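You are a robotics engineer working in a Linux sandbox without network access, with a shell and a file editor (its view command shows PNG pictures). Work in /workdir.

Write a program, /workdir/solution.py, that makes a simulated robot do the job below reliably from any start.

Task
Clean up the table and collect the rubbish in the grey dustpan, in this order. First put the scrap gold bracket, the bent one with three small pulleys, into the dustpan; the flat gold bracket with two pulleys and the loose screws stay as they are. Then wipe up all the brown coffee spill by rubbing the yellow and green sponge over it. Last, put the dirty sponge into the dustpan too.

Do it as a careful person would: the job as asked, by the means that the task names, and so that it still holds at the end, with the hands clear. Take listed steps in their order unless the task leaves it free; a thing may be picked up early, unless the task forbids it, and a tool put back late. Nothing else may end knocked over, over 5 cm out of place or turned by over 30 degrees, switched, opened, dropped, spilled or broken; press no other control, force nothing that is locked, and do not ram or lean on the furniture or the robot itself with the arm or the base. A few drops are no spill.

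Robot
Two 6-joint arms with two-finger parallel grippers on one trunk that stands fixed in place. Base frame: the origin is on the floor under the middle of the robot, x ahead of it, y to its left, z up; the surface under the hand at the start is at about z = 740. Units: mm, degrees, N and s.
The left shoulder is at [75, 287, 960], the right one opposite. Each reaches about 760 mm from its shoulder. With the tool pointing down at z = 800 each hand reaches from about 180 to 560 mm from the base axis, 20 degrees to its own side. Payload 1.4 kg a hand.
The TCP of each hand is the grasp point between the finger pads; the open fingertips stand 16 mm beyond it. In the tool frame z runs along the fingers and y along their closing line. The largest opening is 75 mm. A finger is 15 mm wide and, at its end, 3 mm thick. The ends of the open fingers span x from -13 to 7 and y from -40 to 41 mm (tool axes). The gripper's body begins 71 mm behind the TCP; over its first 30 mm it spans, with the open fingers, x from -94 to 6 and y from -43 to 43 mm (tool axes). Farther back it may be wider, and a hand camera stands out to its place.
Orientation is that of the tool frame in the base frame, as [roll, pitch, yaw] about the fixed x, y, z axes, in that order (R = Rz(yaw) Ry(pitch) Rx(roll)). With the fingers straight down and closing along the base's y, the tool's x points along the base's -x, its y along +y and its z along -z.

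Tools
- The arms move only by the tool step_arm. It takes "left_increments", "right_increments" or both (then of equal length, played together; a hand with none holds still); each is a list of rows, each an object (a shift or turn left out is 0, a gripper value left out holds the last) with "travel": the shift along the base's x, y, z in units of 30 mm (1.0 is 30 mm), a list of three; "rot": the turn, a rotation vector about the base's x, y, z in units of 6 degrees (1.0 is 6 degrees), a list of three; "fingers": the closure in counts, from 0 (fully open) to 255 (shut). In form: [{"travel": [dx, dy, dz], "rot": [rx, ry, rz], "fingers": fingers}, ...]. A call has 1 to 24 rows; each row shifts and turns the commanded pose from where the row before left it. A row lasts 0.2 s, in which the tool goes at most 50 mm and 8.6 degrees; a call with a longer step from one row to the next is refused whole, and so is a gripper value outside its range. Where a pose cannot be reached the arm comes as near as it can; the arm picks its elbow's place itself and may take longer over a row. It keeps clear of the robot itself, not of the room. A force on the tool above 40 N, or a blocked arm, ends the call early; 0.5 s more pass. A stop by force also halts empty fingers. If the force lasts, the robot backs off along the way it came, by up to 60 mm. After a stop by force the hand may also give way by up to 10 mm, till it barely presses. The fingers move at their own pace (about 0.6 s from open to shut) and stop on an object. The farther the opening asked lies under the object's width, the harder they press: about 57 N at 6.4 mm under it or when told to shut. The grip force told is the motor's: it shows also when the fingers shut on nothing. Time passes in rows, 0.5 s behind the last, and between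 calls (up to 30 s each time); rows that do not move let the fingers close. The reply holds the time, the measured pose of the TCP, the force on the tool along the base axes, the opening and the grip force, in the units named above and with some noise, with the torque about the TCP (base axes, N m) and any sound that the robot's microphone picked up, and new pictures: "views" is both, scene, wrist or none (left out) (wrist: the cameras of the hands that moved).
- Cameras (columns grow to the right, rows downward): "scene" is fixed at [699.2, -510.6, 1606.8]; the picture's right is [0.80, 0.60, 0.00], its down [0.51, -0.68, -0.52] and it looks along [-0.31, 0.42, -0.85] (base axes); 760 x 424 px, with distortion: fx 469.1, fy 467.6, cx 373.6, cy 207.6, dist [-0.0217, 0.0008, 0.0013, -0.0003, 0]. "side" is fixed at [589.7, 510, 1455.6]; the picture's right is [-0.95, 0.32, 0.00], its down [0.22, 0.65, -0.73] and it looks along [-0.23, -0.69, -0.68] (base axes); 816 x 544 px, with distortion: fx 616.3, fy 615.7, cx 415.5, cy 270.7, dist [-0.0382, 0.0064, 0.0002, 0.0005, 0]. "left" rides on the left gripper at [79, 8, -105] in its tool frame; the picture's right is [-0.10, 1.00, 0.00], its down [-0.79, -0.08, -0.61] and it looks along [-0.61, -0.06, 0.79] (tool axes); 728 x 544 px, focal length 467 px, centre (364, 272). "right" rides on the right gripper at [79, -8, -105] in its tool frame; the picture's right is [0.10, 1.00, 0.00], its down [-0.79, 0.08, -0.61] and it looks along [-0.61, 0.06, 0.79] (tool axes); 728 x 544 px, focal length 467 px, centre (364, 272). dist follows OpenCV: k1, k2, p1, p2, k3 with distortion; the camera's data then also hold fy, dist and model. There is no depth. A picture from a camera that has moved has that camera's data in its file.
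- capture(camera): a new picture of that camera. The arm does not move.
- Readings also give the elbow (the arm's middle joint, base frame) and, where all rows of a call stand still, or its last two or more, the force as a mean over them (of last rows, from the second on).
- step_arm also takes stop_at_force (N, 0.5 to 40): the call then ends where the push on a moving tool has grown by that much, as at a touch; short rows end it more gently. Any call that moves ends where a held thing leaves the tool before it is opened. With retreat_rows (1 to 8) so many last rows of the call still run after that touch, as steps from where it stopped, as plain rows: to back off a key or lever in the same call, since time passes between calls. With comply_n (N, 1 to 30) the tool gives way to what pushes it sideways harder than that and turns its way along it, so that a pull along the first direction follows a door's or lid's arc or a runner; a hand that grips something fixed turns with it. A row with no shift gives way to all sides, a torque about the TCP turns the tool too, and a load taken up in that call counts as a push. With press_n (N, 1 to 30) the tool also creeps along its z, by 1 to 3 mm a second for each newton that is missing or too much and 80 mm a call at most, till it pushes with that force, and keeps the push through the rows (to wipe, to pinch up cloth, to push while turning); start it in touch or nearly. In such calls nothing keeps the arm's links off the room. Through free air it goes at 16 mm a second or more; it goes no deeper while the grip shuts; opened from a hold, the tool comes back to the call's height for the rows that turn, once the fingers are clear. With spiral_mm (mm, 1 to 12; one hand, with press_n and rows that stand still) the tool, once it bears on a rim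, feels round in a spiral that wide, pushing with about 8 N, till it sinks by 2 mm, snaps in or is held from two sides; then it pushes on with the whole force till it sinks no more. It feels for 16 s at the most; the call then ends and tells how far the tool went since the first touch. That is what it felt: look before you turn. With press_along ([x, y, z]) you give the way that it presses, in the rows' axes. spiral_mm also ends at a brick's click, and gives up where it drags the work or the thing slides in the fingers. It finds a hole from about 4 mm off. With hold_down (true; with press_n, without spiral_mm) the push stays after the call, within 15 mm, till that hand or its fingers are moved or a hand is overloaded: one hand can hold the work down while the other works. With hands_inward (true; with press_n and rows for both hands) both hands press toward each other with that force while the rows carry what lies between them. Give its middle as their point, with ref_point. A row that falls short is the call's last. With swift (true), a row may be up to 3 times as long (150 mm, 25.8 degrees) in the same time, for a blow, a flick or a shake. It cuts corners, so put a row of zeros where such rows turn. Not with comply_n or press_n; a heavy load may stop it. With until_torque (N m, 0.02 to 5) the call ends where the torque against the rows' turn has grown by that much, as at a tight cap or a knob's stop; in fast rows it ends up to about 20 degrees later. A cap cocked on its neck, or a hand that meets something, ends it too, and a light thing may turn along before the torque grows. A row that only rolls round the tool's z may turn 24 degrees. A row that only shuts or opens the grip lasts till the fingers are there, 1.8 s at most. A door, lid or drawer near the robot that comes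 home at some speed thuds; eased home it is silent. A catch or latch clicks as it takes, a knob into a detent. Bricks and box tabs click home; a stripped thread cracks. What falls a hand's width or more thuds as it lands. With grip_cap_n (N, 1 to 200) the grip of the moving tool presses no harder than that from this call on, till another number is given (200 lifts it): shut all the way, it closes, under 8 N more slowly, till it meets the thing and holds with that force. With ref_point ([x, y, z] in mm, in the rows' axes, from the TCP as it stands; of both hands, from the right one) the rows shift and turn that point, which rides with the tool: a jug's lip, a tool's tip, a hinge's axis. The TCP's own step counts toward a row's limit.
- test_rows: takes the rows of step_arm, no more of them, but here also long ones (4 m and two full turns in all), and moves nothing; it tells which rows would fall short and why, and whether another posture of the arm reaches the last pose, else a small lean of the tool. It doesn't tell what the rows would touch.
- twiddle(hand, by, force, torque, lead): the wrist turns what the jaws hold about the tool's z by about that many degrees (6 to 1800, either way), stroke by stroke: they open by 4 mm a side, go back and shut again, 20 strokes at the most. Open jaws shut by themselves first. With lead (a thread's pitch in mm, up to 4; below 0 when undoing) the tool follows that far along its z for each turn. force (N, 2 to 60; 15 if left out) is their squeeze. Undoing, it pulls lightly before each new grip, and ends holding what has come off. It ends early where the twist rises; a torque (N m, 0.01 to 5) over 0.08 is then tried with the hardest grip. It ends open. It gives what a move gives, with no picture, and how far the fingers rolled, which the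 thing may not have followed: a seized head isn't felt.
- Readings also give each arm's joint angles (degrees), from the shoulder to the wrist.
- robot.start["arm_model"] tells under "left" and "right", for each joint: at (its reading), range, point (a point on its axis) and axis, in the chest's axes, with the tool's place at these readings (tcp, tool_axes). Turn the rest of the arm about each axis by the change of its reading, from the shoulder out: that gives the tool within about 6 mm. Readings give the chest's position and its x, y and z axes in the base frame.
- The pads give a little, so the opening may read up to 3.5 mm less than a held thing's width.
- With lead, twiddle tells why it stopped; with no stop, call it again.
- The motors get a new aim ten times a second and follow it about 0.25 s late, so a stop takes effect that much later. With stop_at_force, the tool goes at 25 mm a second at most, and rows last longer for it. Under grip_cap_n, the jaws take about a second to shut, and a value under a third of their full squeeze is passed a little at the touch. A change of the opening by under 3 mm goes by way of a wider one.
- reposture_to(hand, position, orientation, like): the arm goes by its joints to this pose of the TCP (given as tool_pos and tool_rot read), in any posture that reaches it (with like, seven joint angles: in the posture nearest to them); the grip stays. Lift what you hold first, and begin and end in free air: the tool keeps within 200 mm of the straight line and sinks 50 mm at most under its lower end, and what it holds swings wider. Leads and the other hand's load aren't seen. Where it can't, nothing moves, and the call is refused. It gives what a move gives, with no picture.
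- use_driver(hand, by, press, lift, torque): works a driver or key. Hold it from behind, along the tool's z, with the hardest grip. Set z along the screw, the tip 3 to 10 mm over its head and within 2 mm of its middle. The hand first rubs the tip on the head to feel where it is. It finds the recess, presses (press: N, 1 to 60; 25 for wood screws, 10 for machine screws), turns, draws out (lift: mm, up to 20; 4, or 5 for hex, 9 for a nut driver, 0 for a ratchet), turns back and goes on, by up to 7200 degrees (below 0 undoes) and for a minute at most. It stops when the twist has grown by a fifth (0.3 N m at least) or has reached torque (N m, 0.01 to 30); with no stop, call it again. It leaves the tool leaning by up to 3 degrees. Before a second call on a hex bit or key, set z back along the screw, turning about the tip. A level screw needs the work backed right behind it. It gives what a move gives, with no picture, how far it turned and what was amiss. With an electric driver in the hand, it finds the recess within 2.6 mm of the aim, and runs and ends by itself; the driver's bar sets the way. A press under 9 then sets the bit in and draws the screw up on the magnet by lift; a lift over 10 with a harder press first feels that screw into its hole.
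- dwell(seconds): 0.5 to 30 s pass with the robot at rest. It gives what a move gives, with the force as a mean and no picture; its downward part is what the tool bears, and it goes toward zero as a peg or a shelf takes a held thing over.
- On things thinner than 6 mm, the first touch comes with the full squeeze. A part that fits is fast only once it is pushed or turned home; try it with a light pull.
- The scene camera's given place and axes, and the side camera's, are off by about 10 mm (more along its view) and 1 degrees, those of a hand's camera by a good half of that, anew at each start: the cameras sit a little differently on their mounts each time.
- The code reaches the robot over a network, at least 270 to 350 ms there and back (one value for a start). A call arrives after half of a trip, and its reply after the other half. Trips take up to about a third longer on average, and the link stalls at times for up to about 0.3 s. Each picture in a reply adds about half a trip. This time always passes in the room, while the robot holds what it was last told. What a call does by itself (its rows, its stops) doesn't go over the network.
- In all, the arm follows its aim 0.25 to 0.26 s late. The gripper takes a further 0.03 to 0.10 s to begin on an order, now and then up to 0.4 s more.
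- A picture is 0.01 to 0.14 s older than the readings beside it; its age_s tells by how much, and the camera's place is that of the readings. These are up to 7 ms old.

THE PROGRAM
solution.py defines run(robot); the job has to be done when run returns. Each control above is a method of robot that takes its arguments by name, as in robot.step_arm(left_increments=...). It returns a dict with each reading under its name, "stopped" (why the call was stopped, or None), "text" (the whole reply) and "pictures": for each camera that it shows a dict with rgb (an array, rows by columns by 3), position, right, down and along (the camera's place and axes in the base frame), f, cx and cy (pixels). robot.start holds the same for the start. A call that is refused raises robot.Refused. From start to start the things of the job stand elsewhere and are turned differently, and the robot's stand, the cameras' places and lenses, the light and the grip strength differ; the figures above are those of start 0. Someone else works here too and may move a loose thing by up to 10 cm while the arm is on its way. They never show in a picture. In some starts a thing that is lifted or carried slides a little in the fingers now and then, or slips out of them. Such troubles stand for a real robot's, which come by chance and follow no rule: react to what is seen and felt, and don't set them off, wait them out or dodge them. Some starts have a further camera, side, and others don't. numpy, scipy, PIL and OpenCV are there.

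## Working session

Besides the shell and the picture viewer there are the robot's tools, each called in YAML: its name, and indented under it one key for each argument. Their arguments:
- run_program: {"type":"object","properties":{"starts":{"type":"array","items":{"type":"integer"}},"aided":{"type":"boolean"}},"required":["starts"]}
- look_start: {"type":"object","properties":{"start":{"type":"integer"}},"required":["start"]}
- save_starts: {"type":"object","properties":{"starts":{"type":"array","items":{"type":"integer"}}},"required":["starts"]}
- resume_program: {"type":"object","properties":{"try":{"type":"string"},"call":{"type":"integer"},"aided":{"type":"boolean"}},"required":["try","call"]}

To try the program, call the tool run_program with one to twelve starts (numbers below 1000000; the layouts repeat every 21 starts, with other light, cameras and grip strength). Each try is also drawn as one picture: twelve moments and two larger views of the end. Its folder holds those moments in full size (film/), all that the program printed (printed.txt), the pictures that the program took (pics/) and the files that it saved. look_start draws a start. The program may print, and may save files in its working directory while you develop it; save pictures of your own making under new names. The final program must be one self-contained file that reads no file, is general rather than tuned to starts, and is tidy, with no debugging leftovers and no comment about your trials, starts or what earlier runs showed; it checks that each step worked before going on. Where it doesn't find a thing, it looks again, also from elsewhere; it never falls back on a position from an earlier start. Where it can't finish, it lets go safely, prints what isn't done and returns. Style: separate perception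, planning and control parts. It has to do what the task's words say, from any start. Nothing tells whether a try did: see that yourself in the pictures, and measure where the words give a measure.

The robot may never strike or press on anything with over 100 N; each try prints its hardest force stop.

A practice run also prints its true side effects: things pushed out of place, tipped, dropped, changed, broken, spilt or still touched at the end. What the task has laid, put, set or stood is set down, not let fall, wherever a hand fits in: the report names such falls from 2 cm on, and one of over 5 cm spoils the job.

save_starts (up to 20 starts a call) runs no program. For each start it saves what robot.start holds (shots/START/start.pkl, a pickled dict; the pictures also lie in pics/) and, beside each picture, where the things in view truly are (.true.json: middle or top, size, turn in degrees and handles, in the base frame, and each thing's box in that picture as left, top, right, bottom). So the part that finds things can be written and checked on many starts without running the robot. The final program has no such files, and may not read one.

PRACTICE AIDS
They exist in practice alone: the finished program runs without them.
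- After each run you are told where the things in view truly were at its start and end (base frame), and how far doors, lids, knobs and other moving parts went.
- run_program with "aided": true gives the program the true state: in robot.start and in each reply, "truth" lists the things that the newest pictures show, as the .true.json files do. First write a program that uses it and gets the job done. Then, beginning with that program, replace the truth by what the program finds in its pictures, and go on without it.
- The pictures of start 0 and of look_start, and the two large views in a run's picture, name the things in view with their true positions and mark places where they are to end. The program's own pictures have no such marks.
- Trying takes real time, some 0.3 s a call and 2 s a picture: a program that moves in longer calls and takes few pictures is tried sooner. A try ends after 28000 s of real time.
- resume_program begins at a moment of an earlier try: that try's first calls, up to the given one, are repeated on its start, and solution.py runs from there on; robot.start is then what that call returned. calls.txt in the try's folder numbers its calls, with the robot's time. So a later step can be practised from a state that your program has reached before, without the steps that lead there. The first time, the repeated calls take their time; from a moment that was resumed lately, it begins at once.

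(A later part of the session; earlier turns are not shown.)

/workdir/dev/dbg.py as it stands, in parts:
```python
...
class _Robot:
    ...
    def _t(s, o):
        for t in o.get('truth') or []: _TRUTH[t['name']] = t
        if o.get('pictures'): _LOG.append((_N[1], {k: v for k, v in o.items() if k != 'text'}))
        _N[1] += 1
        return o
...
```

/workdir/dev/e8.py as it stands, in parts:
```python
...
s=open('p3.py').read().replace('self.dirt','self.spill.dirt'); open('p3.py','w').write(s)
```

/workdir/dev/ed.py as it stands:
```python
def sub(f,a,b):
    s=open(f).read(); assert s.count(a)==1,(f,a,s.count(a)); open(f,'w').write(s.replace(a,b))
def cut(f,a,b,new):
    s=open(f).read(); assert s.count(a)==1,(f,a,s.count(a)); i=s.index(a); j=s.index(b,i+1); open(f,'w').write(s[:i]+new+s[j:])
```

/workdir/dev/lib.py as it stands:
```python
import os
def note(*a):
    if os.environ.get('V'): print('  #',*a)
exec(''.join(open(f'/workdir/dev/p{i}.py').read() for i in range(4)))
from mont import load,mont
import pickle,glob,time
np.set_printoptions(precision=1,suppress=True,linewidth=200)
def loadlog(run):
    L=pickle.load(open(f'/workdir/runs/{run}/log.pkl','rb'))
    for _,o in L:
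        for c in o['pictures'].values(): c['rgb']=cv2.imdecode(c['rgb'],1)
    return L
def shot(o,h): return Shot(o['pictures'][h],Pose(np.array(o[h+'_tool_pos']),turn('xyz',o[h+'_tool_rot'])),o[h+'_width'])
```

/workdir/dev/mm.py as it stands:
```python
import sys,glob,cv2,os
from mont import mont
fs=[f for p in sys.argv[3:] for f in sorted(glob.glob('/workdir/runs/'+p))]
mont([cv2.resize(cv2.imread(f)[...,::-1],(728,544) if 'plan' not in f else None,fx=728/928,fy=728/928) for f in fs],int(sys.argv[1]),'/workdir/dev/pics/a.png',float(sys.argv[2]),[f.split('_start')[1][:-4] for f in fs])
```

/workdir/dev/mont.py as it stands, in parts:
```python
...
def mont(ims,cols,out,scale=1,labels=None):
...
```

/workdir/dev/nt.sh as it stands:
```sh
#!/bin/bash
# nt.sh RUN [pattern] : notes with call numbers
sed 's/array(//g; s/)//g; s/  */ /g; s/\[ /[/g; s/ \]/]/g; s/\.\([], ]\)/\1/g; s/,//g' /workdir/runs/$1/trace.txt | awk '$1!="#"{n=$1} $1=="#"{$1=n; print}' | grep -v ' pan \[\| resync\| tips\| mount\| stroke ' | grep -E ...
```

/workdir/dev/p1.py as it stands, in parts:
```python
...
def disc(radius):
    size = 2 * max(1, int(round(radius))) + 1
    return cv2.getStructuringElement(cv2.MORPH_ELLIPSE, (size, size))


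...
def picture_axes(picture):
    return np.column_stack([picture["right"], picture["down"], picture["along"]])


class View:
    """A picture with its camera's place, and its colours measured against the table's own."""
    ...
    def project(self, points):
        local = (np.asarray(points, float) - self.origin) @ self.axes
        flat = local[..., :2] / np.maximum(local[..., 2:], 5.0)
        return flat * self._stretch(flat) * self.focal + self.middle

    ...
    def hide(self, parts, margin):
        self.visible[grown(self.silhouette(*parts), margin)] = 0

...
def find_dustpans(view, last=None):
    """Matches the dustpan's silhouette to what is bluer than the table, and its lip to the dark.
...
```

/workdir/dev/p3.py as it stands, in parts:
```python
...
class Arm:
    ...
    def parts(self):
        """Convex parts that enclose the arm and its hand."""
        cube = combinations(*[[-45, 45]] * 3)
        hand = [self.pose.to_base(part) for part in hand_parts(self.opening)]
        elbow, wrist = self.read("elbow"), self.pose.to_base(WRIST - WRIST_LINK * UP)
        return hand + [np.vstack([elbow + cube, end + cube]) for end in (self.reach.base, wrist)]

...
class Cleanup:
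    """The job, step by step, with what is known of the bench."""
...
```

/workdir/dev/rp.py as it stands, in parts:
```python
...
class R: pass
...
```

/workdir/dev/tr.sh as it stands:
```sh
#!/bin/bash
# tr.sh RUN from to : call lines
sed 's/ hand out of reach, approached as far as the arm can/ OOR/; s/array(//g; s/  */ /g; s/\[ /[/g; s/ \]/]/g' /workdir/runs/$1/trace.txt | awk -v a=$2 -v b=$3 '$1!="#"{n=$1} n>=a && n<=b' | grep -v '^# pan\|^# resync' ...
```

run_program:
  starts: [66,67,69,70,71,72,73,74]

```text
start 66: the program crashed; ended at 167 s after 89 calls; force stops 0; side effects: dust sponge is still touched; dust sponge was laid on the spill, not wiped over it; picture: runs/029_start66/film.png
truly, at the start (base frame, mm): three pulley bracket middle [626.0, -179.0, 753.0], turned -153.0 degrees; dustpan middle [395.0, -282.0, 772.0], turned -90.0 degrees; sponge middle [328.0, 75.0, 756.0]; snapped dial cord middle [597.0, -96.0, 751.0]; dial cord pulley middle [625.0, -170.0, 756.0], turned to -0.0 degrees (shut 0.0, open 360.0); sorting tray middle [578.0, -385.0, 750.0], turned -90.0 degrees; dial cord pulley middle [632.0, -178.0, 747.0], turned to -0.0 degrees (shut 0.0, open 360.0); dial cord pulley middle [570.0, 72.0, 749.0], turned to -0.0 degrees (shut 0.0, open 360.0); 13 mm flat washer middle [573.0, -21.0, 740.0], turned -39.0 degrees; two pulley bracket middle [580.0, 60.0, 746.0], turned -90.0 degrees; dial cord spring middle [614.0, -77.0, 742.0], turned -19.0 degrees; dial cord pulley middle [646.0, -171.0, 744.0], turned to 0.0 degrees (shut 0.0, open 360.0); dial pointer carriage middle [588.0, 29.0, 747.0], turned -86.0 degrees; 12.8 mm crowned washer middle [614.0, -54.0, 740.0], turned -56.0 degrees; dial cord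 pulley middle [599.0, 51.0, 749.0], turned to -0.0 degrees (shut 0.0, open 360.0); snapped dial cord middle [650.0, -98.0, 748.0]
truly, at the end (base frame, mm): three pulley bracket middle [456.0, -327.0, 757.0], turned 123.0 degrees; dustpan middle [395.0, -282.0, 772.0], turned -90.0 degrees; sponge middle [324.0, 70.0, 807.0]; 7 mm pan head screw middle [542.0, -23.0, 742.0], turned -39.0 degrees; dial cord pulley middle [570.0, 72.0, 749.0], turned to -0.0 degrees (shut 0.0, open 360.0); two pulley bracket middle [580.0, 60.0, 746.0], turned -90.0 degrees; 13 mm flat washer middle [573.0, -21.0, 740.0], turned -39.0 degrees; dial pointer carriage middle [588.0, 29.0, 747.0], turned -86.0 degrees; 5 mm pan head screw middle [570.0, -55.0, 742.0], turned 107.0 degrees; 7 mm pan head screw middle [577.0, -55.0, 742.0], turned 147.0 degrees; split washer middle [579.0, -66.0, 740.0], turned -28.0 degrees; 12.8 mm crowned washer middle [611.0, -2.0, 740.0], turned -73.0 degrees; 12.8 mm crowned washer middle [614.0, -54.0, 740.0], turned -56.0 degrees; snapped dial cord middle [597.0, -96.0, 751.0]; dial cord spring middle [614.0, -77.0, 742.0], turned -19.0 degrees; parts scale tare button middle [364.0, 595.0, 759.0], slid to -0.0 (shut 0.0, open 2.0)
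truly, parts that move: dial cord pulley turns from 0 (shut) to 360 (open) degrees: -0 at the start, -0 to -0 on the way, -0 at the end; dial cord pulley turns from 0 (shut) to 360 (open) degrees: -0 at the start, -0 to -0 on the way, -0 at the end; dial cord pulley turns from 0 (shut) to 360 (open) degrees: -0 at the start, -0 to -0 on the way, -0 at the end; dial cord pulley turns from 0 (shut) to 360 (open) degrees: 0 at the start, 0 to 0 on the way, 0 at the end; dial cord pulley turns from 0 (shut) to 360 (open) degrees: -0 at the start, -0 to -0 on the way, -0 at the end; dial cord pulley turns from 0 (shut) to 360 (open) degrees: -0 at the start, -0 to -0 on the way, -0 at the end; receiver power button slides from 0 (shut) to 2 (open) mm: -0 at the start, -0 to -0 on the way, -0 at the end; receiver band knob turns from 0 (shut) to 120 (open) degrees: 0 at the start, 0 to 0 on the way, 0 at the end
Traceback (most recent call last):
  File "solution.py", line 1782, in run
    try: _run(_Robot(robot))
         ~~~~^^^^^^^^^^^^^^^
  File "solution.py", line 1707, in run
    Cleanup(robot).run()
    ~~~~~~~~~~~~~~~~~~^^
  File "solution.py", line 1694, in run
    trouble = self.persist(step)
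  File "solution.py", line 1675, in persist
    step()
    ~~~~^^
  File "solution.py", line 1644, in wipe
    arm = self.take(SPONGE, self.wipes)
  File "solution.py", line 1586, in take
    self.pick_up(holder, grasp)
    ~~~~~~~~~~~~^^^^^^^^^^^^^^^
  File "solution.py", line 1503, in pick_up
    self.check_load(arm)
    ~~~~~~~~~~~~~~~^^^^^
  File "solution.py", line 1506, in check_load
    if not arm.sees_load():
           ~~~~~~~~~~~~~^^
  File "solution.py", line 1149, in sees_load
    view = self.look()
  File "solution.py", line 1225, in look
    return self.eye.view(self.shoot())
                         ~~~~~~~~~~^^
  File "solution.py", line 1222, in shoot
    return self._shot()
           ~~~~~~~~~~^^
  File "solution.py", line 1163, in _shot
    return Shot(self.reply["pictures"][self.side], self.reading, self.opening)
                ~~~~~~~~~~~~~~~~~~~~~~^^^^^^^^^^^
KeyError: 'right'

start 67: the program ran to its end; ended at 324 s after 183 calls; force stops 0; side effects: dial cord long was pushed out of place; picture: runs/029_start67/film.png
truly, at the start (base frame, mm): three pulley bracket middle [671.0, -167.0, 753.0], turned 95.0 degrees; dustpan middle [425.0, -386.0, 772.0], turned 91.0 degrees; sponge middle [406.0, 97.0, 756.0]; dial cord pulley middle [620.0, 72.0, 749.0], turned to -0.0 degrees (shut 0.0, open 360.0); two pulley bracket middle [630.0, 60.0, 746.0], turned -90.0 degrees; dial pointer carriage middle [638.0, 29.0, 747.0], turned -86.0 degrees; snapped dial cord middle [647.0, -96.0, 751.0]; dial cord pulley middle [649.0, 51.0, 749.0], turned to -0.0 degrees (shut 0.0, open 360.0)
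truly, at the end (base frame, mm): three pulley bracket middle [469.0, -343.0, 757.0], turned -20.0 degrees; dustpan middle [425.0, -386.0, 772.0], turned 91.0 degrees; sponge middle [399.0, -336.0, 760.0]; dial cord pulley middle [450.0, -334.0, 748.0], turned to -2.5 degrees (shut 0.0, open 360.0); dial cord pulley middle [464.0, -349.0, 760.0], turned to 70.2 degrees (shut 0.0, open 360.0); dial cord pulley middle [464.0, -339.0, 751.0], turned to -0.0 degrees (shut 0.0, open 360.0); snapped dial cord middle [533.0, -320.0, 764.0]; dial cord spring middle [554.0, -324.0, 743.0], turned -68.0 degrees; snapped dial cord middle [567.0, -363.0, 758.0]; parts scale tare button middle [414.0, 595.0, 759.0], slid to -0.0 (shut 0.0, open 2.0); cross screwdriver middle [605.0, 310.0, 755.0], turned -82.0 degrees; sorting tray middle [628.0, -385.0, 750.0], turned -90.0 degrees; parts scale middle [500.0, 650.0, 749.0], turned -90.0 degrees
truly, parts that move: dial cord pulley turns from 0 (shut) to 360 (open) degrees: -0 at the start, -0 to -0 on the way, -0 at the end; dial cord pulley turns from 0 (shut) to 360 (open) degrees: -0 at the start, -0 to -0 on the way, -0 at the end; dial cord pulley turns from 0 (shut) to 360 (open) degrees: -0 at the start, -0 to -0 on the way, -0 at the end; dial cord pulley turns from 0 (shut) to 360 (open) degrees: 0 at the start, 0 to 0 on the way, 0 at the end; dial cord pulley turns from 0 (shut) to 360 (open) degrees: -0 at the start, -0 to -0 on the way, -0 at the end; parts scale tare button slides from 0 (shut) to 2 (open) mm: -0 at the start, -0 to -0 on the way, -0 at the end; dial cord pulley turns from 0 (shut) to 360 (open) degrees: -0 at the start, -0 to -0 on the way, -0 at the end; dial cord pulley turns from 0 (shut) to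 360 (open) degrees: 68.1 at the start, 68.1 to 71.5 on the way, 71.5 at the end
Done: the bracket and the sponge lie in the dustpan and the coffee is wiped up.

start 69: the program ran to its end; ended at 315 s after 182 calls; force stops 0; side effects: none; picture: runs/029_start69/film.png
truly, at the start (base frame, mm): three pulley bracket middle [610.0, -187.0, 753.0], turned 60.0 degrees; dustpan middle [395.0, -282.0, 772.0], turned -90.0 degrees; sponge middle [354.0, 248.0, 756.0]; dial cord pulley middle [598.0, -205.0, 744.0], turned to 0.0 degrees (shut 0.0, open 360.0); dial cord pulley middle [616.0, -194.0, 756.0], turned to -0.0 degrees (shut 0.0, open 360.0); snapped dial cord middle [597.0, -96.0, 751.0]; sorting tray middle [578.0, -385.0, 750.0], turned -90.0 degrees; dial cord pulley middle [570.0, 72.0, 749.0], turned to -0.0 degrees (shut 0.0, open 360.0); two pulley bracket middle [580.0, 60.0, 746.0], turned -90.0 degrees; dial pointer carriage middle [588.0, 29.0, 747.0], turned -86.0 degrees; dial cord spring middle [614.0, -77.0, 742.0], turned -19.0 degrees; dial cord pulley middle [599.0, 51.0, 749.0], turned to -0.0 degrees (shut 0.0, open 360.0); 12.8 mm crowned washer middle [614.0, -54.0, 740.0], turned -56.0 degrees; snapped dial cord middle [650.0, -98.0, 748.0]; 12.8 mm crowned washer middle [611.0, -2.0, 740.0], turned -73.0 degrees; cross screwdriver middle [555.0, 310.0, 755.0], turned -82.0 degrees
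truly, at the end (base frame, mm): three pulley bracket middle [328.0, -314.0, 757.0], turned 44.0 degrees; dustpan middle [395.0, -282.0, 772.0], turned -90.0 degrees; sponge middle [434.0, -318.0, 760.0]; dial cord pulley middle [332.0, -322.0, 760.0], turned to 48.5 degrees (shut 0.0, open 360.0); dial cord pulley middle [323.0, -317.0, 751.0], turned to 0.1 degrees (shut 0.0, open 360.0); dial cord pulley middle [311.0, -328.0, 748.0], turned to -0.5 degrees (shut 0.0, open 360.0); cross screwdriver middle [555.0, 310.0, 755.0], turned -82.0 degrees; parts scale tare button middle [364.0, 595.0, 759.0], slid to -0.0 (shut 0.0, open 2.0); sorting tray middle [578.0, -385.0, 750.0], turned -90.0 degrees; pliers middle [622.0, 353.0, 748.0], turned 105.0 degrees; parts scale middle [450.0, 650.0, 749.0], turned -90.0 degrees; receiver band knob middle [688.0, 296.0, 790.0], turned to 0.0 degrees (shut 0.0, open 120.0); dial cord pulley middle [570.0, 72.0, 749.0], turned to -0.0 degrees (shut 0.0, open 360.0); snapped dial cord middle [597.0, -96.0, 751.0]
truly, parts that move: dial cord pulley turns from 0 (shut) to 360 (open) degrees: 0 at the start, 0 to 0 on the way, 0 at the end; dial cord pulley turns from 0 (shut) to 360 (open) degrees: -0 at the start, -0 to -0 on the way, -0 at the end; dial cord pulley turns from 0 (shut) to 360 (open) degrees: -0 at the start, -0 to -0 on the way, -0 at the end; dial cord pulley turns from 0 (shut) to 360 (open) degrees: -0 at the start, -0 to -0 on the way, -0 at the end; dial cord pulley turns from 0 (shut) to 360 (open) degrees: -0 at the start, -0 to 48.5 on the way, 48.5 at the end; parts scale tare button slides from 0 (shut) to 2 (open) mm: -0 at the start, -0 to -0 on the way, -0 at the end; receiver band knob turns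 from 0 (shut) to 120 (open) degrees: 0 at the start, 0 to 0 on the way, 0 at the end; dial cord pulley turns from 0 (shut) to 360 (open) degrees: -0 at the start, -0 to -0 on the way, -0 at the end
Done: the bracket and the sponge lie in the dustpan and the coffee is wiped up.

start 70: the program crashed; ended at 163 s after 89 calls; force stops 0; side effects: dust sponge is still touched; dust sponge was laid on the spill, not wiped over it; picture: runs/029_start70/film.png
truly, at the start (base frame, mm): three pulley bracket middle [573.0, -140.0, 753.0], turned 130.0 degrees; dustpan middle [395.0, -232.0, 772.0], turned -90.0 degrees; sponge middle [343.0, 256.0, 756.0]; 5 mm pan head screw middle [542.0, 39.0, 742.0], turned 93.0 degrees; 7 mm pan head screw middle [542.0, 27.0, 742.0], turned -39.0 degrees; 7 mm pan head screw middle [549.0, 53.0, 742.0], turned 179.0 degrees; 5 mm pan head screw middle [549.0, 40.0, 742.0], turned 68.0 degrees; 7 mm pan head screw middle [548.0, 28.0, 742.0], turned -36.0 degrees; 8 mm pan head screw middle [556.0, 53.0, 746.0], turned 52.0 degrees; 12.2 mm crowned washer middle [557.0, 52.0, 743.0], turned -19.0 degrees; 5 mm pan head screw middle [553.0, 31.0, 742.0], turned 174.0 degrees; 7 mm pan head screw middle [554.0, 36.0, 742.0], turned 114.0 degrees; 5 mm pan head screw middle [554.0, 25.0, 742.0], turned 119.0 degrees; 5 mm pan head screw middle [563.0, 55.0, 742.0], turned 162.0 degrees; 6 mm pan head screw middle [562.0, 29.0, 742.0], turned -112.0 degrees; 5 mm pan head screw middle [564.0, 49.0, 742.0], turned 130.0 degrees
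truly, at the end (base frame, mm): three pulley bracket middle [316.0, -255.0, 757.0], turned -53.0 degrees; dustpan middle [383.0, -203.0, 772.0], turned -88.0 degrees; sponge middle [333.0, 267.0, 813.0]; dial cord pulley middle [308.0, -257.0, 760.0], turned to -0.7 degrees (shut 0.0, open 360.0); dial cord pulley middle [314.0, -249.0, 751.0], turned to -0.3 degrees (shut 0.0, open 360.0); dial cord pulley middle [305.0, -236.0, 748.0], turned to 0.7 degrees (shut 0.0, open 360.0); cross screwdriver middle [555.0, 360.0, 755.0], turned -82.0 degrees; dial cord pulley middle [570.0, 122.0, 749.0], turned to -0.0 degrees (shut 0.0, open 360.0); two pulley bracket middle [580.0, 110.0, 746.0], turned -90.0 degrees; 5 mm pan head screw middle [554.0, 59.0, 742.0], turned -162.0 degrees; 7 mm pan head screw middle [549.0, 53.0, 742.0], turned 179.0 degrees; 8 mm pan head screw middle [556.0, 53.0, 746.0], turned 52.0 degrees; 5 mm pan head screw middle [554.0, 49.0, 745.0], turned -96.0 degrees; 4 mm pan head screw middle [549.0, 45.0, 742.0], turned -156.0 degrees; 12.2 mm crowned washer middle [557.0, 52.0, 743.0], turned -19.0 degrees; 5 mm pan head screw middle [542.0, 39.0, 742.0], turned 93.0 degrees
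truly, parts that move: dial cord pulley turns from 0 (shut) to 360 (open) degrees: -0 at the start, -0 to -0 on the way, -0 at the end; parts scale tare button slides from 0 (shut) to 2 (open) mm: -0 at the start, -0 to -0 on the way, -0 at the end; dial cord pulley turns from 0 (shut) to 360 (open) degrees: -0 at the start, -0 to -0 on the way, -0 at the end; dial cord pulley turns from 0 (shut) to 360 (open) degrees: -0 at the start, -0 to -0 on the way, -0 at the end; dial cord pulley turns from 0 (shut) to 360 (open) degrees: -0 at the start, -0 to -0 on the way, -0 at the end; dial cord pulley turns from 0 (shut) to 360 (open) degrees: 0 at the start, 0 to 0 on the way, 0 at the end; receiver power button slides from 0 (shut) to 2 (open) mm: -0 at the start, -0 to -0 on the way, -0 at the end; receiver band knob turns from 0 (shut) to 120 (open) degrees: 0 at the start, 0 to 0 on the way, 0 at the end
Traceback (most recent call last):
  File "solution.py", line 1782, in run
    try: _run(_Robot(robot))
         ~~~~^^^^^^^^^^^^^^^
  File "solution.py", line 1707, in run
    Cleanup(robot).run()
    ~~~~~~~~~~~~~~~~~~^^
  File "solution.py", line 1694, in run
    trouble = self.persist(step)
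  File "solution.py", line 1675, in persist
    step()
    ~~~~^^
  File "solution.py", line 1644, in wipe
    arm = self.take(SPONGE, self.wipes)
  File "solution.py", line 1586, in take
    self.pick_up(holder, grasp)
    ~~~~~~~~~~~~^^^^^^^^^^^^^^^
  File "solution.py", line 1503, in pick_up
    self.check_load(arm)
    ~~~~~~~~~~~~~~~^^^^^
  File "solution.py", line 1506, in check_load
    if not arm.sees_load():
           ~~~~~~~~~~~~~^^
  File "solution.py", line 1149, in sees_load
    view = self.look()
  File "solution.py", line 1225, in look
    return self.eye.view(self.shoot())
                         ~~~~~~~~~~^^
  File "solution.py", line 1222, in shoot
    return self._shot()
           ~~~~~~~~~~^^
  File "solution.py", line 1163, in _shot
    return Shot(self.reply["pictures"][self.side], self.reading, self.opening)
                ~~~~~~~~~~~~~~~~~~~~~~^^^^^^^^^^^
KeyError: 'left'

start 71: the program ran to its end; ended at 315 s after 187 calls; force stops 0; side effects: none; picture: runs/029_start71/film.png
truly, at the start (base frame, mm): three pulley bracket middle [677.0, -112.0, 753.0], turned -44.0 degrees; dustpan middle [445.0, -232.0, 772.0], turned -90.0 degrees; sponge middle [432.0, 188.0, 756.0]; 7 mm pan head screw middle [592.0, 27.0, 742.0], turned -39.0 degrees; 8 mm pan head screw middle [606.0, 53.0, 746.0], turned 52.0 degrees; dial cord pulley middle [620.0, 122.0, 749.0], turned to -0.0 degrees (shut 0.0, open 360.0); 12.2 mm crowned washer middle [607.0, 52.0, 743.0], turned -19.0 degrees; two pulley bracket middle [630.0, 110.0, 746.0], turned -90.0 degrees; 6 mm pan head screw middle [623.0, 62.0, 742.0], turned 42.0 degrees; dial pointer carriage middle [638.0, 79.0, 747.0], turned -86.0 degrees; 13 mm flat washer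 middle [623.0, 29.0, 740.0], turned -39.0 degrees; dial cord pulley middle [650.0, 101.0, 749.0], turned to -0.0 degrees (shut 0.0, open 360.0); split washer middle [629.0, -16.0, 740.0], turned -28.0 degrees; snapped dial cord middle [647.0, -46.0, 751.0]; 7 mm pan head screw middle [627.0, -5.0, 742.0], turned 147.0 degrees; dial cord pulley middle [669.0, -116.0, 756.0], turned to 0.0 degrees (shut 0.0, open 360.0)
truly, at the end (base frame, mm): three pulley bracket middle [388.0, -275.0, 757.0], turned 61.0 degrees; dustpan middle [445.0, -232.0, 772.0], turned -90.0 degrees; sponge middle [481.0, -276.0, 760.0]; dial cord pulley middle [393.0, -281.0, 760.0], turned to -1.5 degrees (shut 0.0, open 360.0); dial cord pulley middle [376.0, -293.0, 748.0], turned to -13.5 degrees (shut 0.0, open 360.0); dial cord pulley middle [384.0, -279.0, 751.0], turned to 0.0 degrees (shut 0.0, open 360.0); cross screwdriver middle [605.0, 360.0, 755.0], turned -82.0 degrees; sorting tray middle [628.0, -335.0, 750.0], turned -90.0 degrees; pliers middle [672.0, 403.0, 748.0], turned 105.0 degrees; dial cord pulley middle [620.0, 122.0, 749.0], turned to -0.0 degrees (shut 0.0, open 360.0)
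truly, parts that move: dial cord pulley turns from 0 (shut) to 360 (open) degrees: -0 at the start, -0 to -0 on the way, -0 at the end; dial cord pulley turns from 0 (shut) to 360 (open) degrees: -0 at the start, -0 to -0 on the way, -0 at the end; dial cord pulley turns from 0 (shut) to 360 (open) degrees: 0 at the start, 0 to 0 on the way, 0 at the end; dial cord pulley turns from 0 (shut) to 360 (open) degrees: -0 at the start, -1.5 to -0 on the way, -1.5 at the end; dial cord pulley turns from 0 (shut) to 360 (open) degrees: 1.7 at the start, 1.7 to 1.7 on the way, 1.7 at the end; dial cord pulley turns from 0 (shut) to 360 (open) degrees: -0 at the start, -0 to -0 on the way, -0 at the end; dial cord pulley turns from 0 (shut) to 360 (open) degrees: 0 at the start, 0 to 0 on the way, 0 at the end; dial cord pulley turns from 0 (shut) to 360 (open) degrees: 0.1 at the start, 0.1 to 0.1 on the way, 0.1 at the end
Done: the bracket and the sponge lie in the dustpan and the coffee is wiped up.

start 72: the program ran to its end; ended at 317 s after 182 calls; force stops 0; side effects: none; picture: runs/029_start72/film.png
truly, at the start (base frame, mm): three pulley bracket middle [590.0, -138.0, 753.0], turned -112.0 degrees; dustpan middle [434.0, -361.0, 772.0], turned 89.0 degrees; sponge middle [504.0, 225.0, 756.0]; dial cord pulley middle [583.0, -132.0, 756.0], turned to -0.0 degrees (shut 0.0, open 360.0); dial cord pulley middle [620.0, 72.0, 749.0], turned to -0.0 degrees (shut 0.0, open 360.0); dial cord pulley middle [600.0, -119.0, 744.0], turned to 0.0 degrees (shut 0.0, open 360.0); two pulley bracket middle [630.0, 60.0, 746.0], turned -90.0 degrees; dial pointer carriage middle [638.0, 29.0, 747.0], turned -86.0 degrees; dial cord pulley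 middle [649.0, 51.0, 749.0], turned to -0.0 degrees (shut 0.0, open 360.0); cross screwdriver middle [605.0, 310.0, 755.0], turned -82.0 degrees; snapped dial cord middle [647.0, -96.0, 751.0]; 12.8 mm crowned washer middle [661.0, -2.0, 740.0], turned -73.0 degrees
truly, at the end (base frame, mm): three pulley bracket middle [383.0, -313.0, 757.0], turned -110.0 degrees; dustpan middle [434.0, -361.0, 772.0], turned 89.0 degrees; sponge middle [483.0, -314.0, 760.0]; dial cord pulley middle [376.0, -308.0, 760.0], turned to 43.8 degrees (shut 0.0, open 360.0); dial cord pulley middle [392.0, -294.0, 748.0], turned to 0.0 degrees (shut 0.0, open 360.0); cross screwdriver middle [605.0, 310.0, 755.0], turned -82.0 degrees; sorting tray middle [628.0, -385.0, 750.0], turned -90.0 degrees; parts scale middle [500.0, 650.0, 749.0], turned -90.0 degrees
truly, parts that move: dial cord pulley turns from 0 (shut) to 360 (open) degrees: -0 at the start, -0 to -0 on the way, -0 at the end; dial cord pulley turns from 0 (shut) to 360 (open) degrees: -0 at the start, -0 to -0 on the way, -0 at the end; dial cord pulley turns from 0 (shut) to 360 (open) degrees: 0 at the start, 0 to 0 on the way, 0 at the end; dial cord pulley turns from 0 (shut) to 360 (open) degrees: -0 at the start, -0 to -0 on the way, -0 at the end; dial cord pulley turns from 0 (shut) to 360 (open) degrees: -0 at the start, -0 to -0 on the way, -0 at the end; dial cord pulley turns from 0 (shut) to 360 (open) degrees: -0 at the start, -0 to -0 on the way, -0 at the end; dial cord pulley turns from 0 (shut) to 360 (open) degrees: 12.9 at the start, 12.9 to 13.3 on the way, 13.3 at the end; dial cord pulley turns from 0 (shut) to 360 (open) degrees: -0 at the start, -0 to -0 on the way, -0 at the end
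Done: the bracket and the sponge lie in the dustpan and the coffee is wiped up.

start 73: the program ran to its end; ended at 1580 s after 906 calls; force stops 0; side effects: none; picture: runs/029_start73/film.png
truly, at the start (base frame, mm): three pulley bracket middle [643.0, -216.0, 753.0], turned 153.0 degrees; dustpan middle [426.0, -273.0, 772.0], turned 91.0 degrees; sponge middle [466.0, 157.0, 756.0]; dial cord pulley middle [620.0, 72.0, 749.0], turned to -0.0 degrees (shut 0.0, open 360.0); two pulley bracket middle [630.0, 60.0, 746.0], turned -90.0 degrees; dial pointer carriage middle [638.0, 29.0, 747.0], turned -86.0 degrees
truly, at the end (base frame, mm): three pulley bracket middle [461.0, -181.0, 757.0], turned -154.0 degrees; dustpan middle [430.0, -271.0, 772.0], turned 91.0 degrees; sponge middle [404.0, 69.0, 756.0]; dial cord pulley middle [460.0, -172.0, 760.0], turned to -601.1 degrees (shut 0.0, open 360.0); dial cord pulley middle [467.0, -180.0, 751.0], turned to -1.0 degrees (shut 0.0, open 360.0); cross screwdriver middle [605.0, 310.0, 755.0], turned -82.0 degrees; sorting tray middle [628.0, -385.0, 750.0], turned -90.0 degrees; parts scale middle [500.0, 650.0, 749.0], turned -90.0 degrees
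truly, parts that move: dial cord pulley turns from 0 (shut) to 360 (open) degrees: -0 at the start, -601.1 to -0 on the way, -0 at the end; dial cord pulley turns from 0 (shut) to 360 (open) degrees: -0 at the start, -0 to -0 on the way, -0 at the end; dial cord pulley turns from 0 (shut) to 360 (open) degrees: -0 at the start, -0 to -0 on the way, -0 at the end; dial cord pulley turns from 0 (shut) to 360 (open) degrees: -0 at the start, -0 to -0 on the way, -0 at the end; dial cord pulley turns from 0 (shut) to 360 (open) degrees: -0 at the start, -0 to -0 on the way, -0 at the end; parts scale tare button slides from 0 (shut) to 2 (open) mm: -0 at the start, -0 to -0 on the way, -0 at the end; dial cord pulley turns from 0 (shut) to 360 (open) degrees: 0 at the start, 0 to 0 on the way, 0 at the end; dial cord pulley turns from 0 (shut) to 360 (open) degrees: 850.5 at the start, 850.5 to 850.5 on the way, 850.5 at the end
TROUBLE the right arm was stopped: stopped in row 6 (right hand): the held thing left the tool; the commanded pose is now the measured one
PAN DOUBT
PAN DOUBT
PAN DOUBT
PAN DOUBT
TROUBLE no way was found to hold the sponge
PAN DOUBT
PAN DOUBT
PAN DOUBT
TROUBLE no way was found to hold the sponge
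PAN DOUBT
PAN DOUBT
TROUBLE no way was found to hold the sponge
PAN DOUBT
PAN DOUBT
PAN DOUBT
TROUBLE no way was found to hold the sponge
PAN DOUBT
PAN DOUBT
PAN DOUBT
TROUBLE no way was found to hold the sponge
PAN DOUBT
PAN DOUBT
TROUBLE no way was found to hold the sponge
Not done: wipe up the coffee; put the sponge into the dustpan (no way was found to hold the sponge).
FINAL STAINS 4100

start 74: the program ran to its end; ended at 327 s after 189 calls; force stops 0; side effects: none; picture: runs/029_start74/film.png
truly, at the start (base frame, mm): three pulley bracket middle [538.0, -91.0, 753.0], turned -156.0 degrees; dustpan middle [373.0, -377.0, 772.0], turned 83.0 degrees; sponge middle [406.0, 307.0, 756.0]; dial cord pulley middle [570.0, 122.0, 749.0], turned to -0.0 degrees (shut 0.0, open 360.0); 8 mm pan head screw middle [556.0, 53.0, 746.0], turned 52.0 degrees; two pulley bracket middle [580.0, 110.0, 746.0], turned -90.0 degrees; dial pointer carriage middle [588.0, 79.0, 747.0], turned -86.0 degrees; 13 mm flat washer middle [573.0, 29.0, 740.0], turned -39.0 degrees; dial cord pulley middle [600.0, 101.0, 749.0], turned to -0.0 degrees (shut 0.0, open 360.0); dial cord pulley middle [537.0, -82.0, 756.0], turned to -0.0 degrees (shut 0.0, open 360.0); 12.8 mm crowned washer middle [611.0, 48.0, 740.0], turned -73.0 degrees; dial cord pulley middle [558.0, -84.0, 744.0], turned to 0.0 degrees (shut 0.0, open 360.0); cross screwdriver middle [555.0, 360.0, 755.0], turned -82.0 degrees; snapped dial cord middle [597.0, -46.0, 751.0]; 12.8 mm crowned washer middle [614.0, -4.0, 740.0], turned -56.0 degrees; 12.4 mm flat washer middle [633.0, 43.0, 740.0], turned -90.0 degrees
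truly, at the end (base frame, mm): three pulley bracket middle [436.0, -338.0, 757.0], turned -140.0 degrees; dustpan middle [373.0, -378.0, 772.0], turned 83.0 degrees; sponge middle [355.0, -330.0, 760.0]; dial cord pulley middle [433.0, -330.0, 760.0], turned to 48.9 degrees (shut 0.0, open 360.0); dial cord pulley middle [442.0, -336.0, 751.0], turned to 0.1 degrees (shut 0.0, open 360.0); dial cord pulley middle [454.0, -326.0, 748.0], turned to -0.2 degrees (shut 0.0, open 360.0); cross screwdriver middle [555.0, 360.0, 755.0], turned -82.0 degrees; sorting tray middle [578.0, -335.0, 750.0], turned -90.0 degrees; parts scale tare button middle [364.0, 645.0, 759.0], slid to -0.0 (shut 0.0, open 2.0); pliers middle [622.0, 403.0, 748.0], turned 105.0 degrees; dial cord pulley middle [570.0, 122.0, 749.0], turned to -0.0 degrees (shut 0.0, open 360.0); two pulley bracket middle [580.0, 110.0, 746.0], turned -90.0 degrees; receiver band knob middle [688.0, 346.0, 790.0], turned to 0.0 degrees (shut 0.0, open 120.0); 5 mm pan head screw middle [554.0, 59.0, 742.0], turned -162.0 degrees
truly, parts that move: dial cord pulley turns from 0 (shut) to 360 (open) degrees: -0 at the start, -0 to -0 on the way, -0 at the end; dial cord pulley turns from 0 (shut) to 360 (open) degrees: -0 at the start, -0 to -0 on the way, -0 at the end; dial cord pulley turns from 0 (shut) to 360 (open) degrees: -0 at the start, -0 to -0 on the way, -0 at the end; dial cord pulley turns from 0 (shut) to 360 (open) degrees: 0 at the start, 0 to 0 on the way, 0 at the end; dial cord pulley turns from 0 (shut) to 360 (open) degrees: -0 at the start, -0 to -0 on the way, -0 at the end; parts scale tare button slides from 0 (shut) to 2 (open) mm: -0 at the start, -0 to -0 on the way, -0 at the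 end; receiver band knob turns from 0 (shut) to 120 (open) degrees: 0 at the start, 0 to 0 on the way, 0 at the end; dial cord pulley turns from 0 (shut) to 360 (open) degrees: -0 at the start, -0 to -0 on the way, -0 at the end
Done: the bracket and the sponge lie in the dustpan and the coffee is wiped up.
```

```bash
cd /workdir/dev; ./tr.sh 029_start66 85 92 200 | grep -v 'File\|~~\|^ '; ./tr.sh 029_start70 85 92 200| grep -v 'File\|~~\|^ '; ./nt.sh 029_start73 'plan|TROUBLE|check pan|pan |examine' 170 | head -16; ./tr.sh 029_start67 38 50 150; python mm.py 3 0.7 '029_start67/d00[3-7]*' '029_start73/d011*'; ls ../runs/029_start73 | sed -n 2,16p | tr '\n' ' '
```

```text
85 r t 157.6 n 1 p [321. 74.7 765.6] e [-2.8 -3.6 -7.1] [-0.5 0.8 0.2] f [-0.3 0.1 -1.6] w 74.8 0.0 sl 47 
86 r t 158.6 n 1 p [321.3 75.4 770.] e [-2.5 -2.9 -6.7] [-0.5 0.8 0.2] f [1.6 1.1 -3.3] w 74.8 0.0 sl 47 
87 r t 162.4 n 4 p [322.6 76. 773.7] e [-1.2 -2.3 -3.] [-0.6 0.5 0.] f [0. 0. -0.2] w 37.1 8.4 sl 47 
88 r t 164.7 n 5 p [318.7 69.9 824.2] e [-4. -0.4 -5.5] [-0.5 0.4 -0.] f [-1.4 -2. -1.8] w 38.0 8.3 sl 49 
89 r t 165.7 n 1 p [318.4 69. 823.9] e [-4.3 -1.3 -5.8] [-0.6 0.5 0.] f [-1.5 -0.7 0.4] w 40.3 7.8 sl 49 stopped in row 1 (right hand): the held thing left the tool; the commanded pose is now the meas
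85 l t 155.2 n 4 p [337.7 260.4 767.1] e [-1.1 1.2 -0.5] [0. 0.4 0.2] f [-0.9 1.5 0.3] w 36.3 8.5 sl 91 
86 l t 156.6 n 6 p [336.3 260.8 775.9] e [-1.3 -13.1 -44.6] [-0.1 0.7 0.4] f [-0.7 0.4 1.9] w 37.0 7.1 sl 80 stopped in row 3 (left hand): the held thing left the tool; the commanded pose is now the m
88 l t 160.9 n 6 p [332.9 275. 825.8] e [-2.5 -0.5 -3.] [0.1 0.7 -0.] f [0.9 -1. 0.1] w 40.0 9.1 sl 80 
89 l t 161.9 n 1 p [332.1 275.6 825.8] e [-3.3 0.1 -3.] [-0. 0.8 -0.1] f [-0.2 -1. -0.5] w 37.2 6.7 sl 80 stopped in row 1 (left hand): the held thing left the tool; the commanded pose is now the meas
22 pan ([467.9 -240.7 740] 134 0 True
28 bracket examine ([646.7 -209.9 753.5] 138 [53.8 28 27] True
28 plan right bracket open 56.0 cost 24.61 at [641.3 -208 761.3] posture [10.4 32.1 -16.7 -38.3] zxy [-30.3 8 -35] thing yaw 137.74 slack 26.41
58 TROUBLE the right arm was stopped: stopped in row 6 (right hand: the held thing left the tool; the commanded pose is now the measured one
65 bracket examine ([654.3 -212.6 753.5] 128 [53.6 31.5 27] True
68 pan ([471.6 -245.6 740] 137 0 True
68 plan right bracket open 56.0 cost 33.82 at [648.7 -212.1 761.3] posture [8.2 35.1 -7.4 -24.2] zxy [-15.8 8 -35] thing yaw 128.16 slack 26.23
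86 plan right bracket open 56.0 cost 1.78 at [474.4 -174.4 760.8] posture [15 37.5 -2.5 -17.5] zxy [-0.5 8.7 -36.7] thing yaw 145.61 slack 162.1
91 pan ([470.3 -244.5 740] 135 0 True
91 plan right bracket open 56.0 cost 1.78 at [474.8 -173.5 760.8] posture [15.1 37.5 -2.5 -17.6] zxy [-0.5 8.7 -36.7] thing yaw 145.61 slack 161.75
110 bracket examine ([460.2 -172.9 753.5] 189 [56.9 28.8 27] True
114 sponge examine ([461.5 159.1 756] 111 True
117 pan ([473.3 -253.1 740] 131 0 True
117 plan left sponge open 75.0 cost 1.33 at [459.9 163.2 763.6] posture [-22.4 4.2 -4.3 -46] zxy [-68.6 0 -6] thing yaw 111.45 slack 89.66
138 plan left sponge open 75.0 cost 1.27 at [395.1 73.3 771.8] posture [-34 5 0.6 10.5] zxy [-23.5 -0.3 -5.1] thing yaw 157.09 slack 95.56
156 sponge examine ([403.5 71.5 756] -22 True
38 r t 70.0 n 1 p [662.2 -178.5 760.7] e [2.1 -4.8 7.3] [0.2 -0.5 -0.2] f [-11.5 -1.4 3.4] w 56.1 0.0 sl 53 
39 r t 71.0 n 1 p [667.6 -177.1 761.1] e [5. -6.1 13.7] [0.4 -1.1 -0.2] f [-1.2 -0.3 2.1] w 56.1 0.0 sl 50 
40 r t 72.1 n 1 p [667.7 -176.6 761.4] e [5.1 -5.6 5.9] [0.3 -1.1 -0.2] f [-3.4 -0.8 0.4] w 56.1 0.1 sl 51 
# touch 4.05 -5.66
41 r t 73.2 n 1 p [667.8 -176.5 761.2] e [5.2 -5.5 5.7] [0.3 -1.1 -0.2] f [-3.2 -0.9 1.6] w 56.1 0.1 sl 51 
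# check bracket servo ([686. , -166. , 751.4]), 80, [59.7, 34. , 27.]), True)
# offset [-1.2 -2.4 -1.9] 1.06
# miss [4.5 0.8 0.]
42 r t 77.7 n 12 p [667.4 -173.3 759.9] e [4.8 -2.3 8.9] [0.2 -1.1 -0.1] f [-1.4 0.4 2.5] w 27.5 5.3 sl 51 
43 r t 79.4 n 4 p [667.6 -173.3 759.9] e [5. -2.3 8.9] [0.2 -1.1 -0.1] f [-4.8 -0.8 2.2] w 26.8 25.5 sl 51 
44 r t 81.5 n 6 p [644.7 -190.6 802.6] e [-0.3 -1.4 -10.4] [-0.2 1. -0.5] f [7.9 1.3 -2.7] w 26.2 21.4 sl 66 
45 r t 82.7 n 1 p [644.7 -190.6 802.4] e [-0.3 -1.4 -10.6] [-0.2 1. -0.5] f [6.7 0.5 -1.8] w 26.2 21.6 sl 66 
# check bracket held 0.23 w 26.2 None
# plan right bracket open 56.0 cost 5.52 at [487.5 -338.1 761.1] posture [4.1 34.6 -33.2 -26.4] zxy [-36.6 -8.7 -45.8] thing yaw -10.03 slack 125.43
46 r t 86.4 n 13 p [471.8 -335. 807.4] e [-1.2 3.3 -5.7] [-0. 1.1 0.7] f [3.4 0.8 -1.1] w 25.6 25.1 sl 133 
47 r t 87.5 n 1 p [471.7 -335.4 807.4] e [-1.3 2.9 -5.7] [-0. 1.1 0.7] f [3.2 0.5 -1.8] w 25.6 25.4 sl 133 
# check bracket held 0.22 w 25.6 None
49 r t 89.7 n 2 p [476.4 -338.5 801.9] e [2.4 1.7 3.8] [0.1 -0.4 0.3] f [0.3 1. 1.2] w 25.6 25.6 sl 133 
50 r t 90.9 n 2 p [472.9 -339.3 786.4] e [1.3 0.8 3.3] [0.1 -0.3 0.2] f [0.1 1. 1.8] w 25.6 25.1 sl 133 
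d001_bracket_examine.jpg d002_plan.jpg d003_bracket_blind.jpg d004_bracket_blind.jpg d005_bracket_blind.jpg d006_bracket_blind.jpg d007_bracket_held.jpg d008_bracket_examine.jpg d009_plan.jpg d010_bracket_servo.jpg d011_bracket_blind.jpg d012_bracket_held.jpg d013_plan.jpg d014_bracket_held.jpg d015_plan.jpg 
```

View /workdir/dev/pics/a.png

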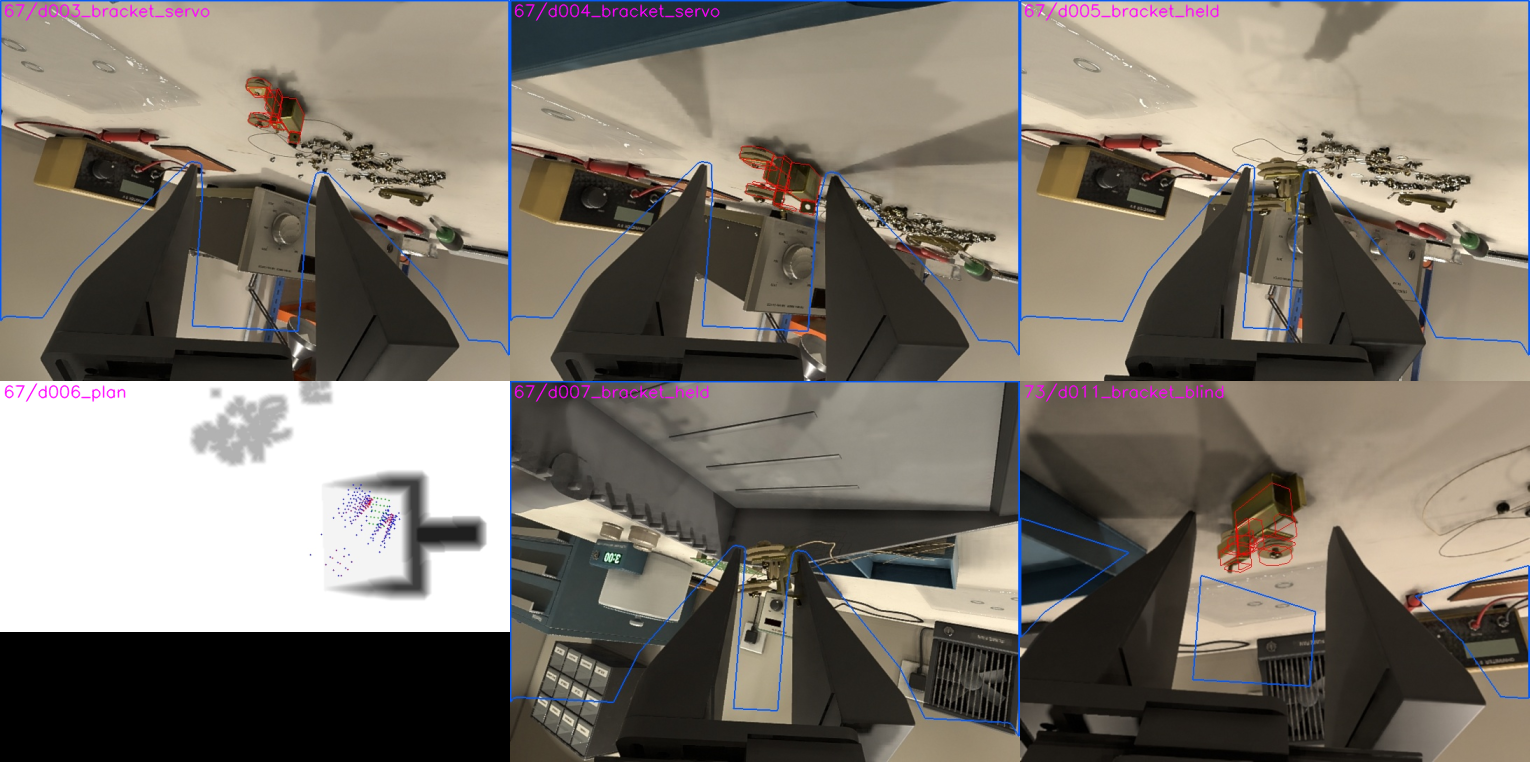

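```bash
cd /workdir/dev; cat > g4.py <<'E'
from rp import *
import sys
L=loadlog(sys.argv[1]); ims=[]; 
r=R(); r.start=L[0][1]; job=Cleanup(r)
n=0
for k,o in L[1:]:
    for name in ('side','scene'):
        if name in o['pictures'] and n<6:
            n+=1
            for a in job.arms: a.reply=o
            p=o['pictures'][name]; v=View(p,p['position'],picture_axes(p)); v.hide([q for a in job.arms for q in a.parts()],2)
            im=p['rgb'].copy(); im[cv2.morphologyEx(v.visible, cv2.MORPH_GRADIENT, disc(1)) > 0] = (0, 90, 255)
            for pan in find_dustpans(v):
                print(k,name,pan)
                for q in pan.parts(): cv2.polylines(im,[cv2.convexHull(np.int32(v.project(q)))],True,(255,0,0))
            if n>2 and n<5:
                ims.append(cv2.resize(im,(816,544))); w=np.uint8(np.clip(128+v.warm*600,0,255)); ims.append(cv2.resize(np.dstack([w]*3),(816,544)))
mont(ims,2,'pics/a.png',0.9,['']*9)
E
V=1 python g4.py 029_start73
```

```text
Traceback (most recent call last):
  File "/workdir/dev/g4.py", line 11, in <module>
    p=o['pictures'][name]; v=View(p,p['position'],picture_axes(p)); v.hide([q for a in job.arms for q in a.parts()],2)
                                                                                                         ~~~~~~~^^
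  File "<string>", line 1158, in parts
  File "<string>", line 1143, in opening
  File "<string>", line 1123, in read
KeyError: 'left_width'
```

View /workdir/dev/pics/a.png

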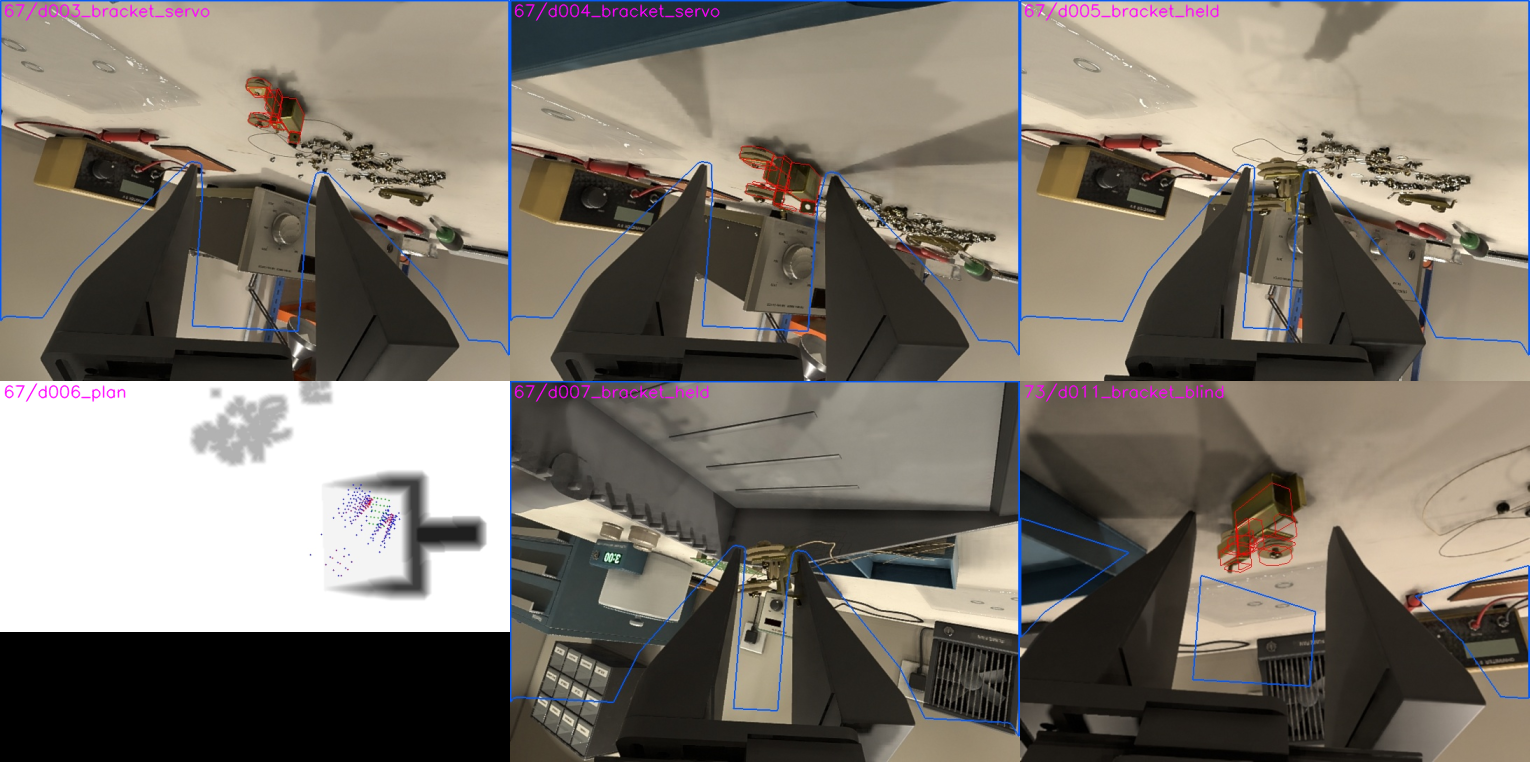

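```bash
cd /workdir/dev; sed -i 's/for a in job.arms: a.reply=o/pass/; s/; v.hide(\[q for a in job.arms for q in a.parts()\],2)//' g4.py; V=1 python g4.py 029_start73; grep '^# pan' ../runs/029_start73/trace.txt | head -8; python - <<'E'
from ed import *
sub('dbg.py',"""        if o.get('pictures'): _LOG.append((_N[1], {k: v for k, v in o.items() if k != 'text'}))
""","""        if 'left_width' in o: s.last = o
        if o.get('pictures'): _LOG.append((_N[1], {k: v for k, v in {**s.last, **o}.items() if k != 'text'}))
""")
E
```

```text
  # pan [ 425.6 -273.   740. ] 91.61407259064346 8769 0.8558318331581524 1.4732773497731473
1 side Dustpan(origin=array([ 425.6, -273. ,  740. ]), yaw=np.float64(91.61407259064346), certainty=np.float64(1.592470508044726))
  # pan [ 425.6 -273.5  740. ] 91.53074538770741 8765 0.8558346975142982 1.4811516467255303
2 side Dustpan(origin=array([ 425.6, -273.5,  740. ]), yaw=np.float64(91.53074538770741), certainty=np.float64(1.5964105208770634))
  # pan [ 424.2 -262.2  740. ] 91.32597319425294 8776 0.7924007351834084 1.1620707426884644
22 side Dustpan(origin=array([ 424.2, -262.2,  740. ]), yaw=np.float64(91.32597319425294), certainty=np.float64(1.3734361065276406))
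  # pan [ 443.5 -279.9  740. ] 91.19756061574313 8775 0.5278861915657815 0.9363896657237138
23 scene Dustpan(origin=array([ 443.5, -279.9,  740. ]), yaw=np.float64(91.19756061574313), certainty=np.float64(0.9960810244276385))
  # pan [ 424.3 -264.8  740. ] 91.17287684756656 8772 0.7906218250025835 1.2136713089942859
24 side Dustpan(origin=array([ 424.3, -264.8,  740. ]), yaw=np.float64(91.17287684756656), certainty=np.float64(1.3974574794997263))
  # pan [ 444.2 -279.5  740. ] 91.27751539753086 8776 0.5283021094724566 0.903694047222848
25 scene Dustpan(origin=array([ 444.2, -279.5,  740. ]), yaw=np.float64(91.27751539753086), certainty=np.float64(0.9801491330838805))
# pan [ 425.8 -273.6  740. ] 91.53 8753 0.87 1.48
# pan [ 467.9 -240.7  740. ] 133.98 7196 0.54 1.49
# pan [ 419.2 -261.   740. ] 91.78 8787 0.53 0.9
# pan [ 470.6 -244.9  740. ] 134.81 7239 0.53 1.49
# pan [ 469.5 -252.7  740. ] 133.21 7033 0.23 1.46
# pan [ 429.  -225.3  740. ] 140.83 8777 0.45 0.01
# pan [ 471.6 -245.6  740. ] 136.65 7262 0.54 1.5
# pan [ 419.1 -263.3  740. ] 91.57 8783 0.51 1.0
```

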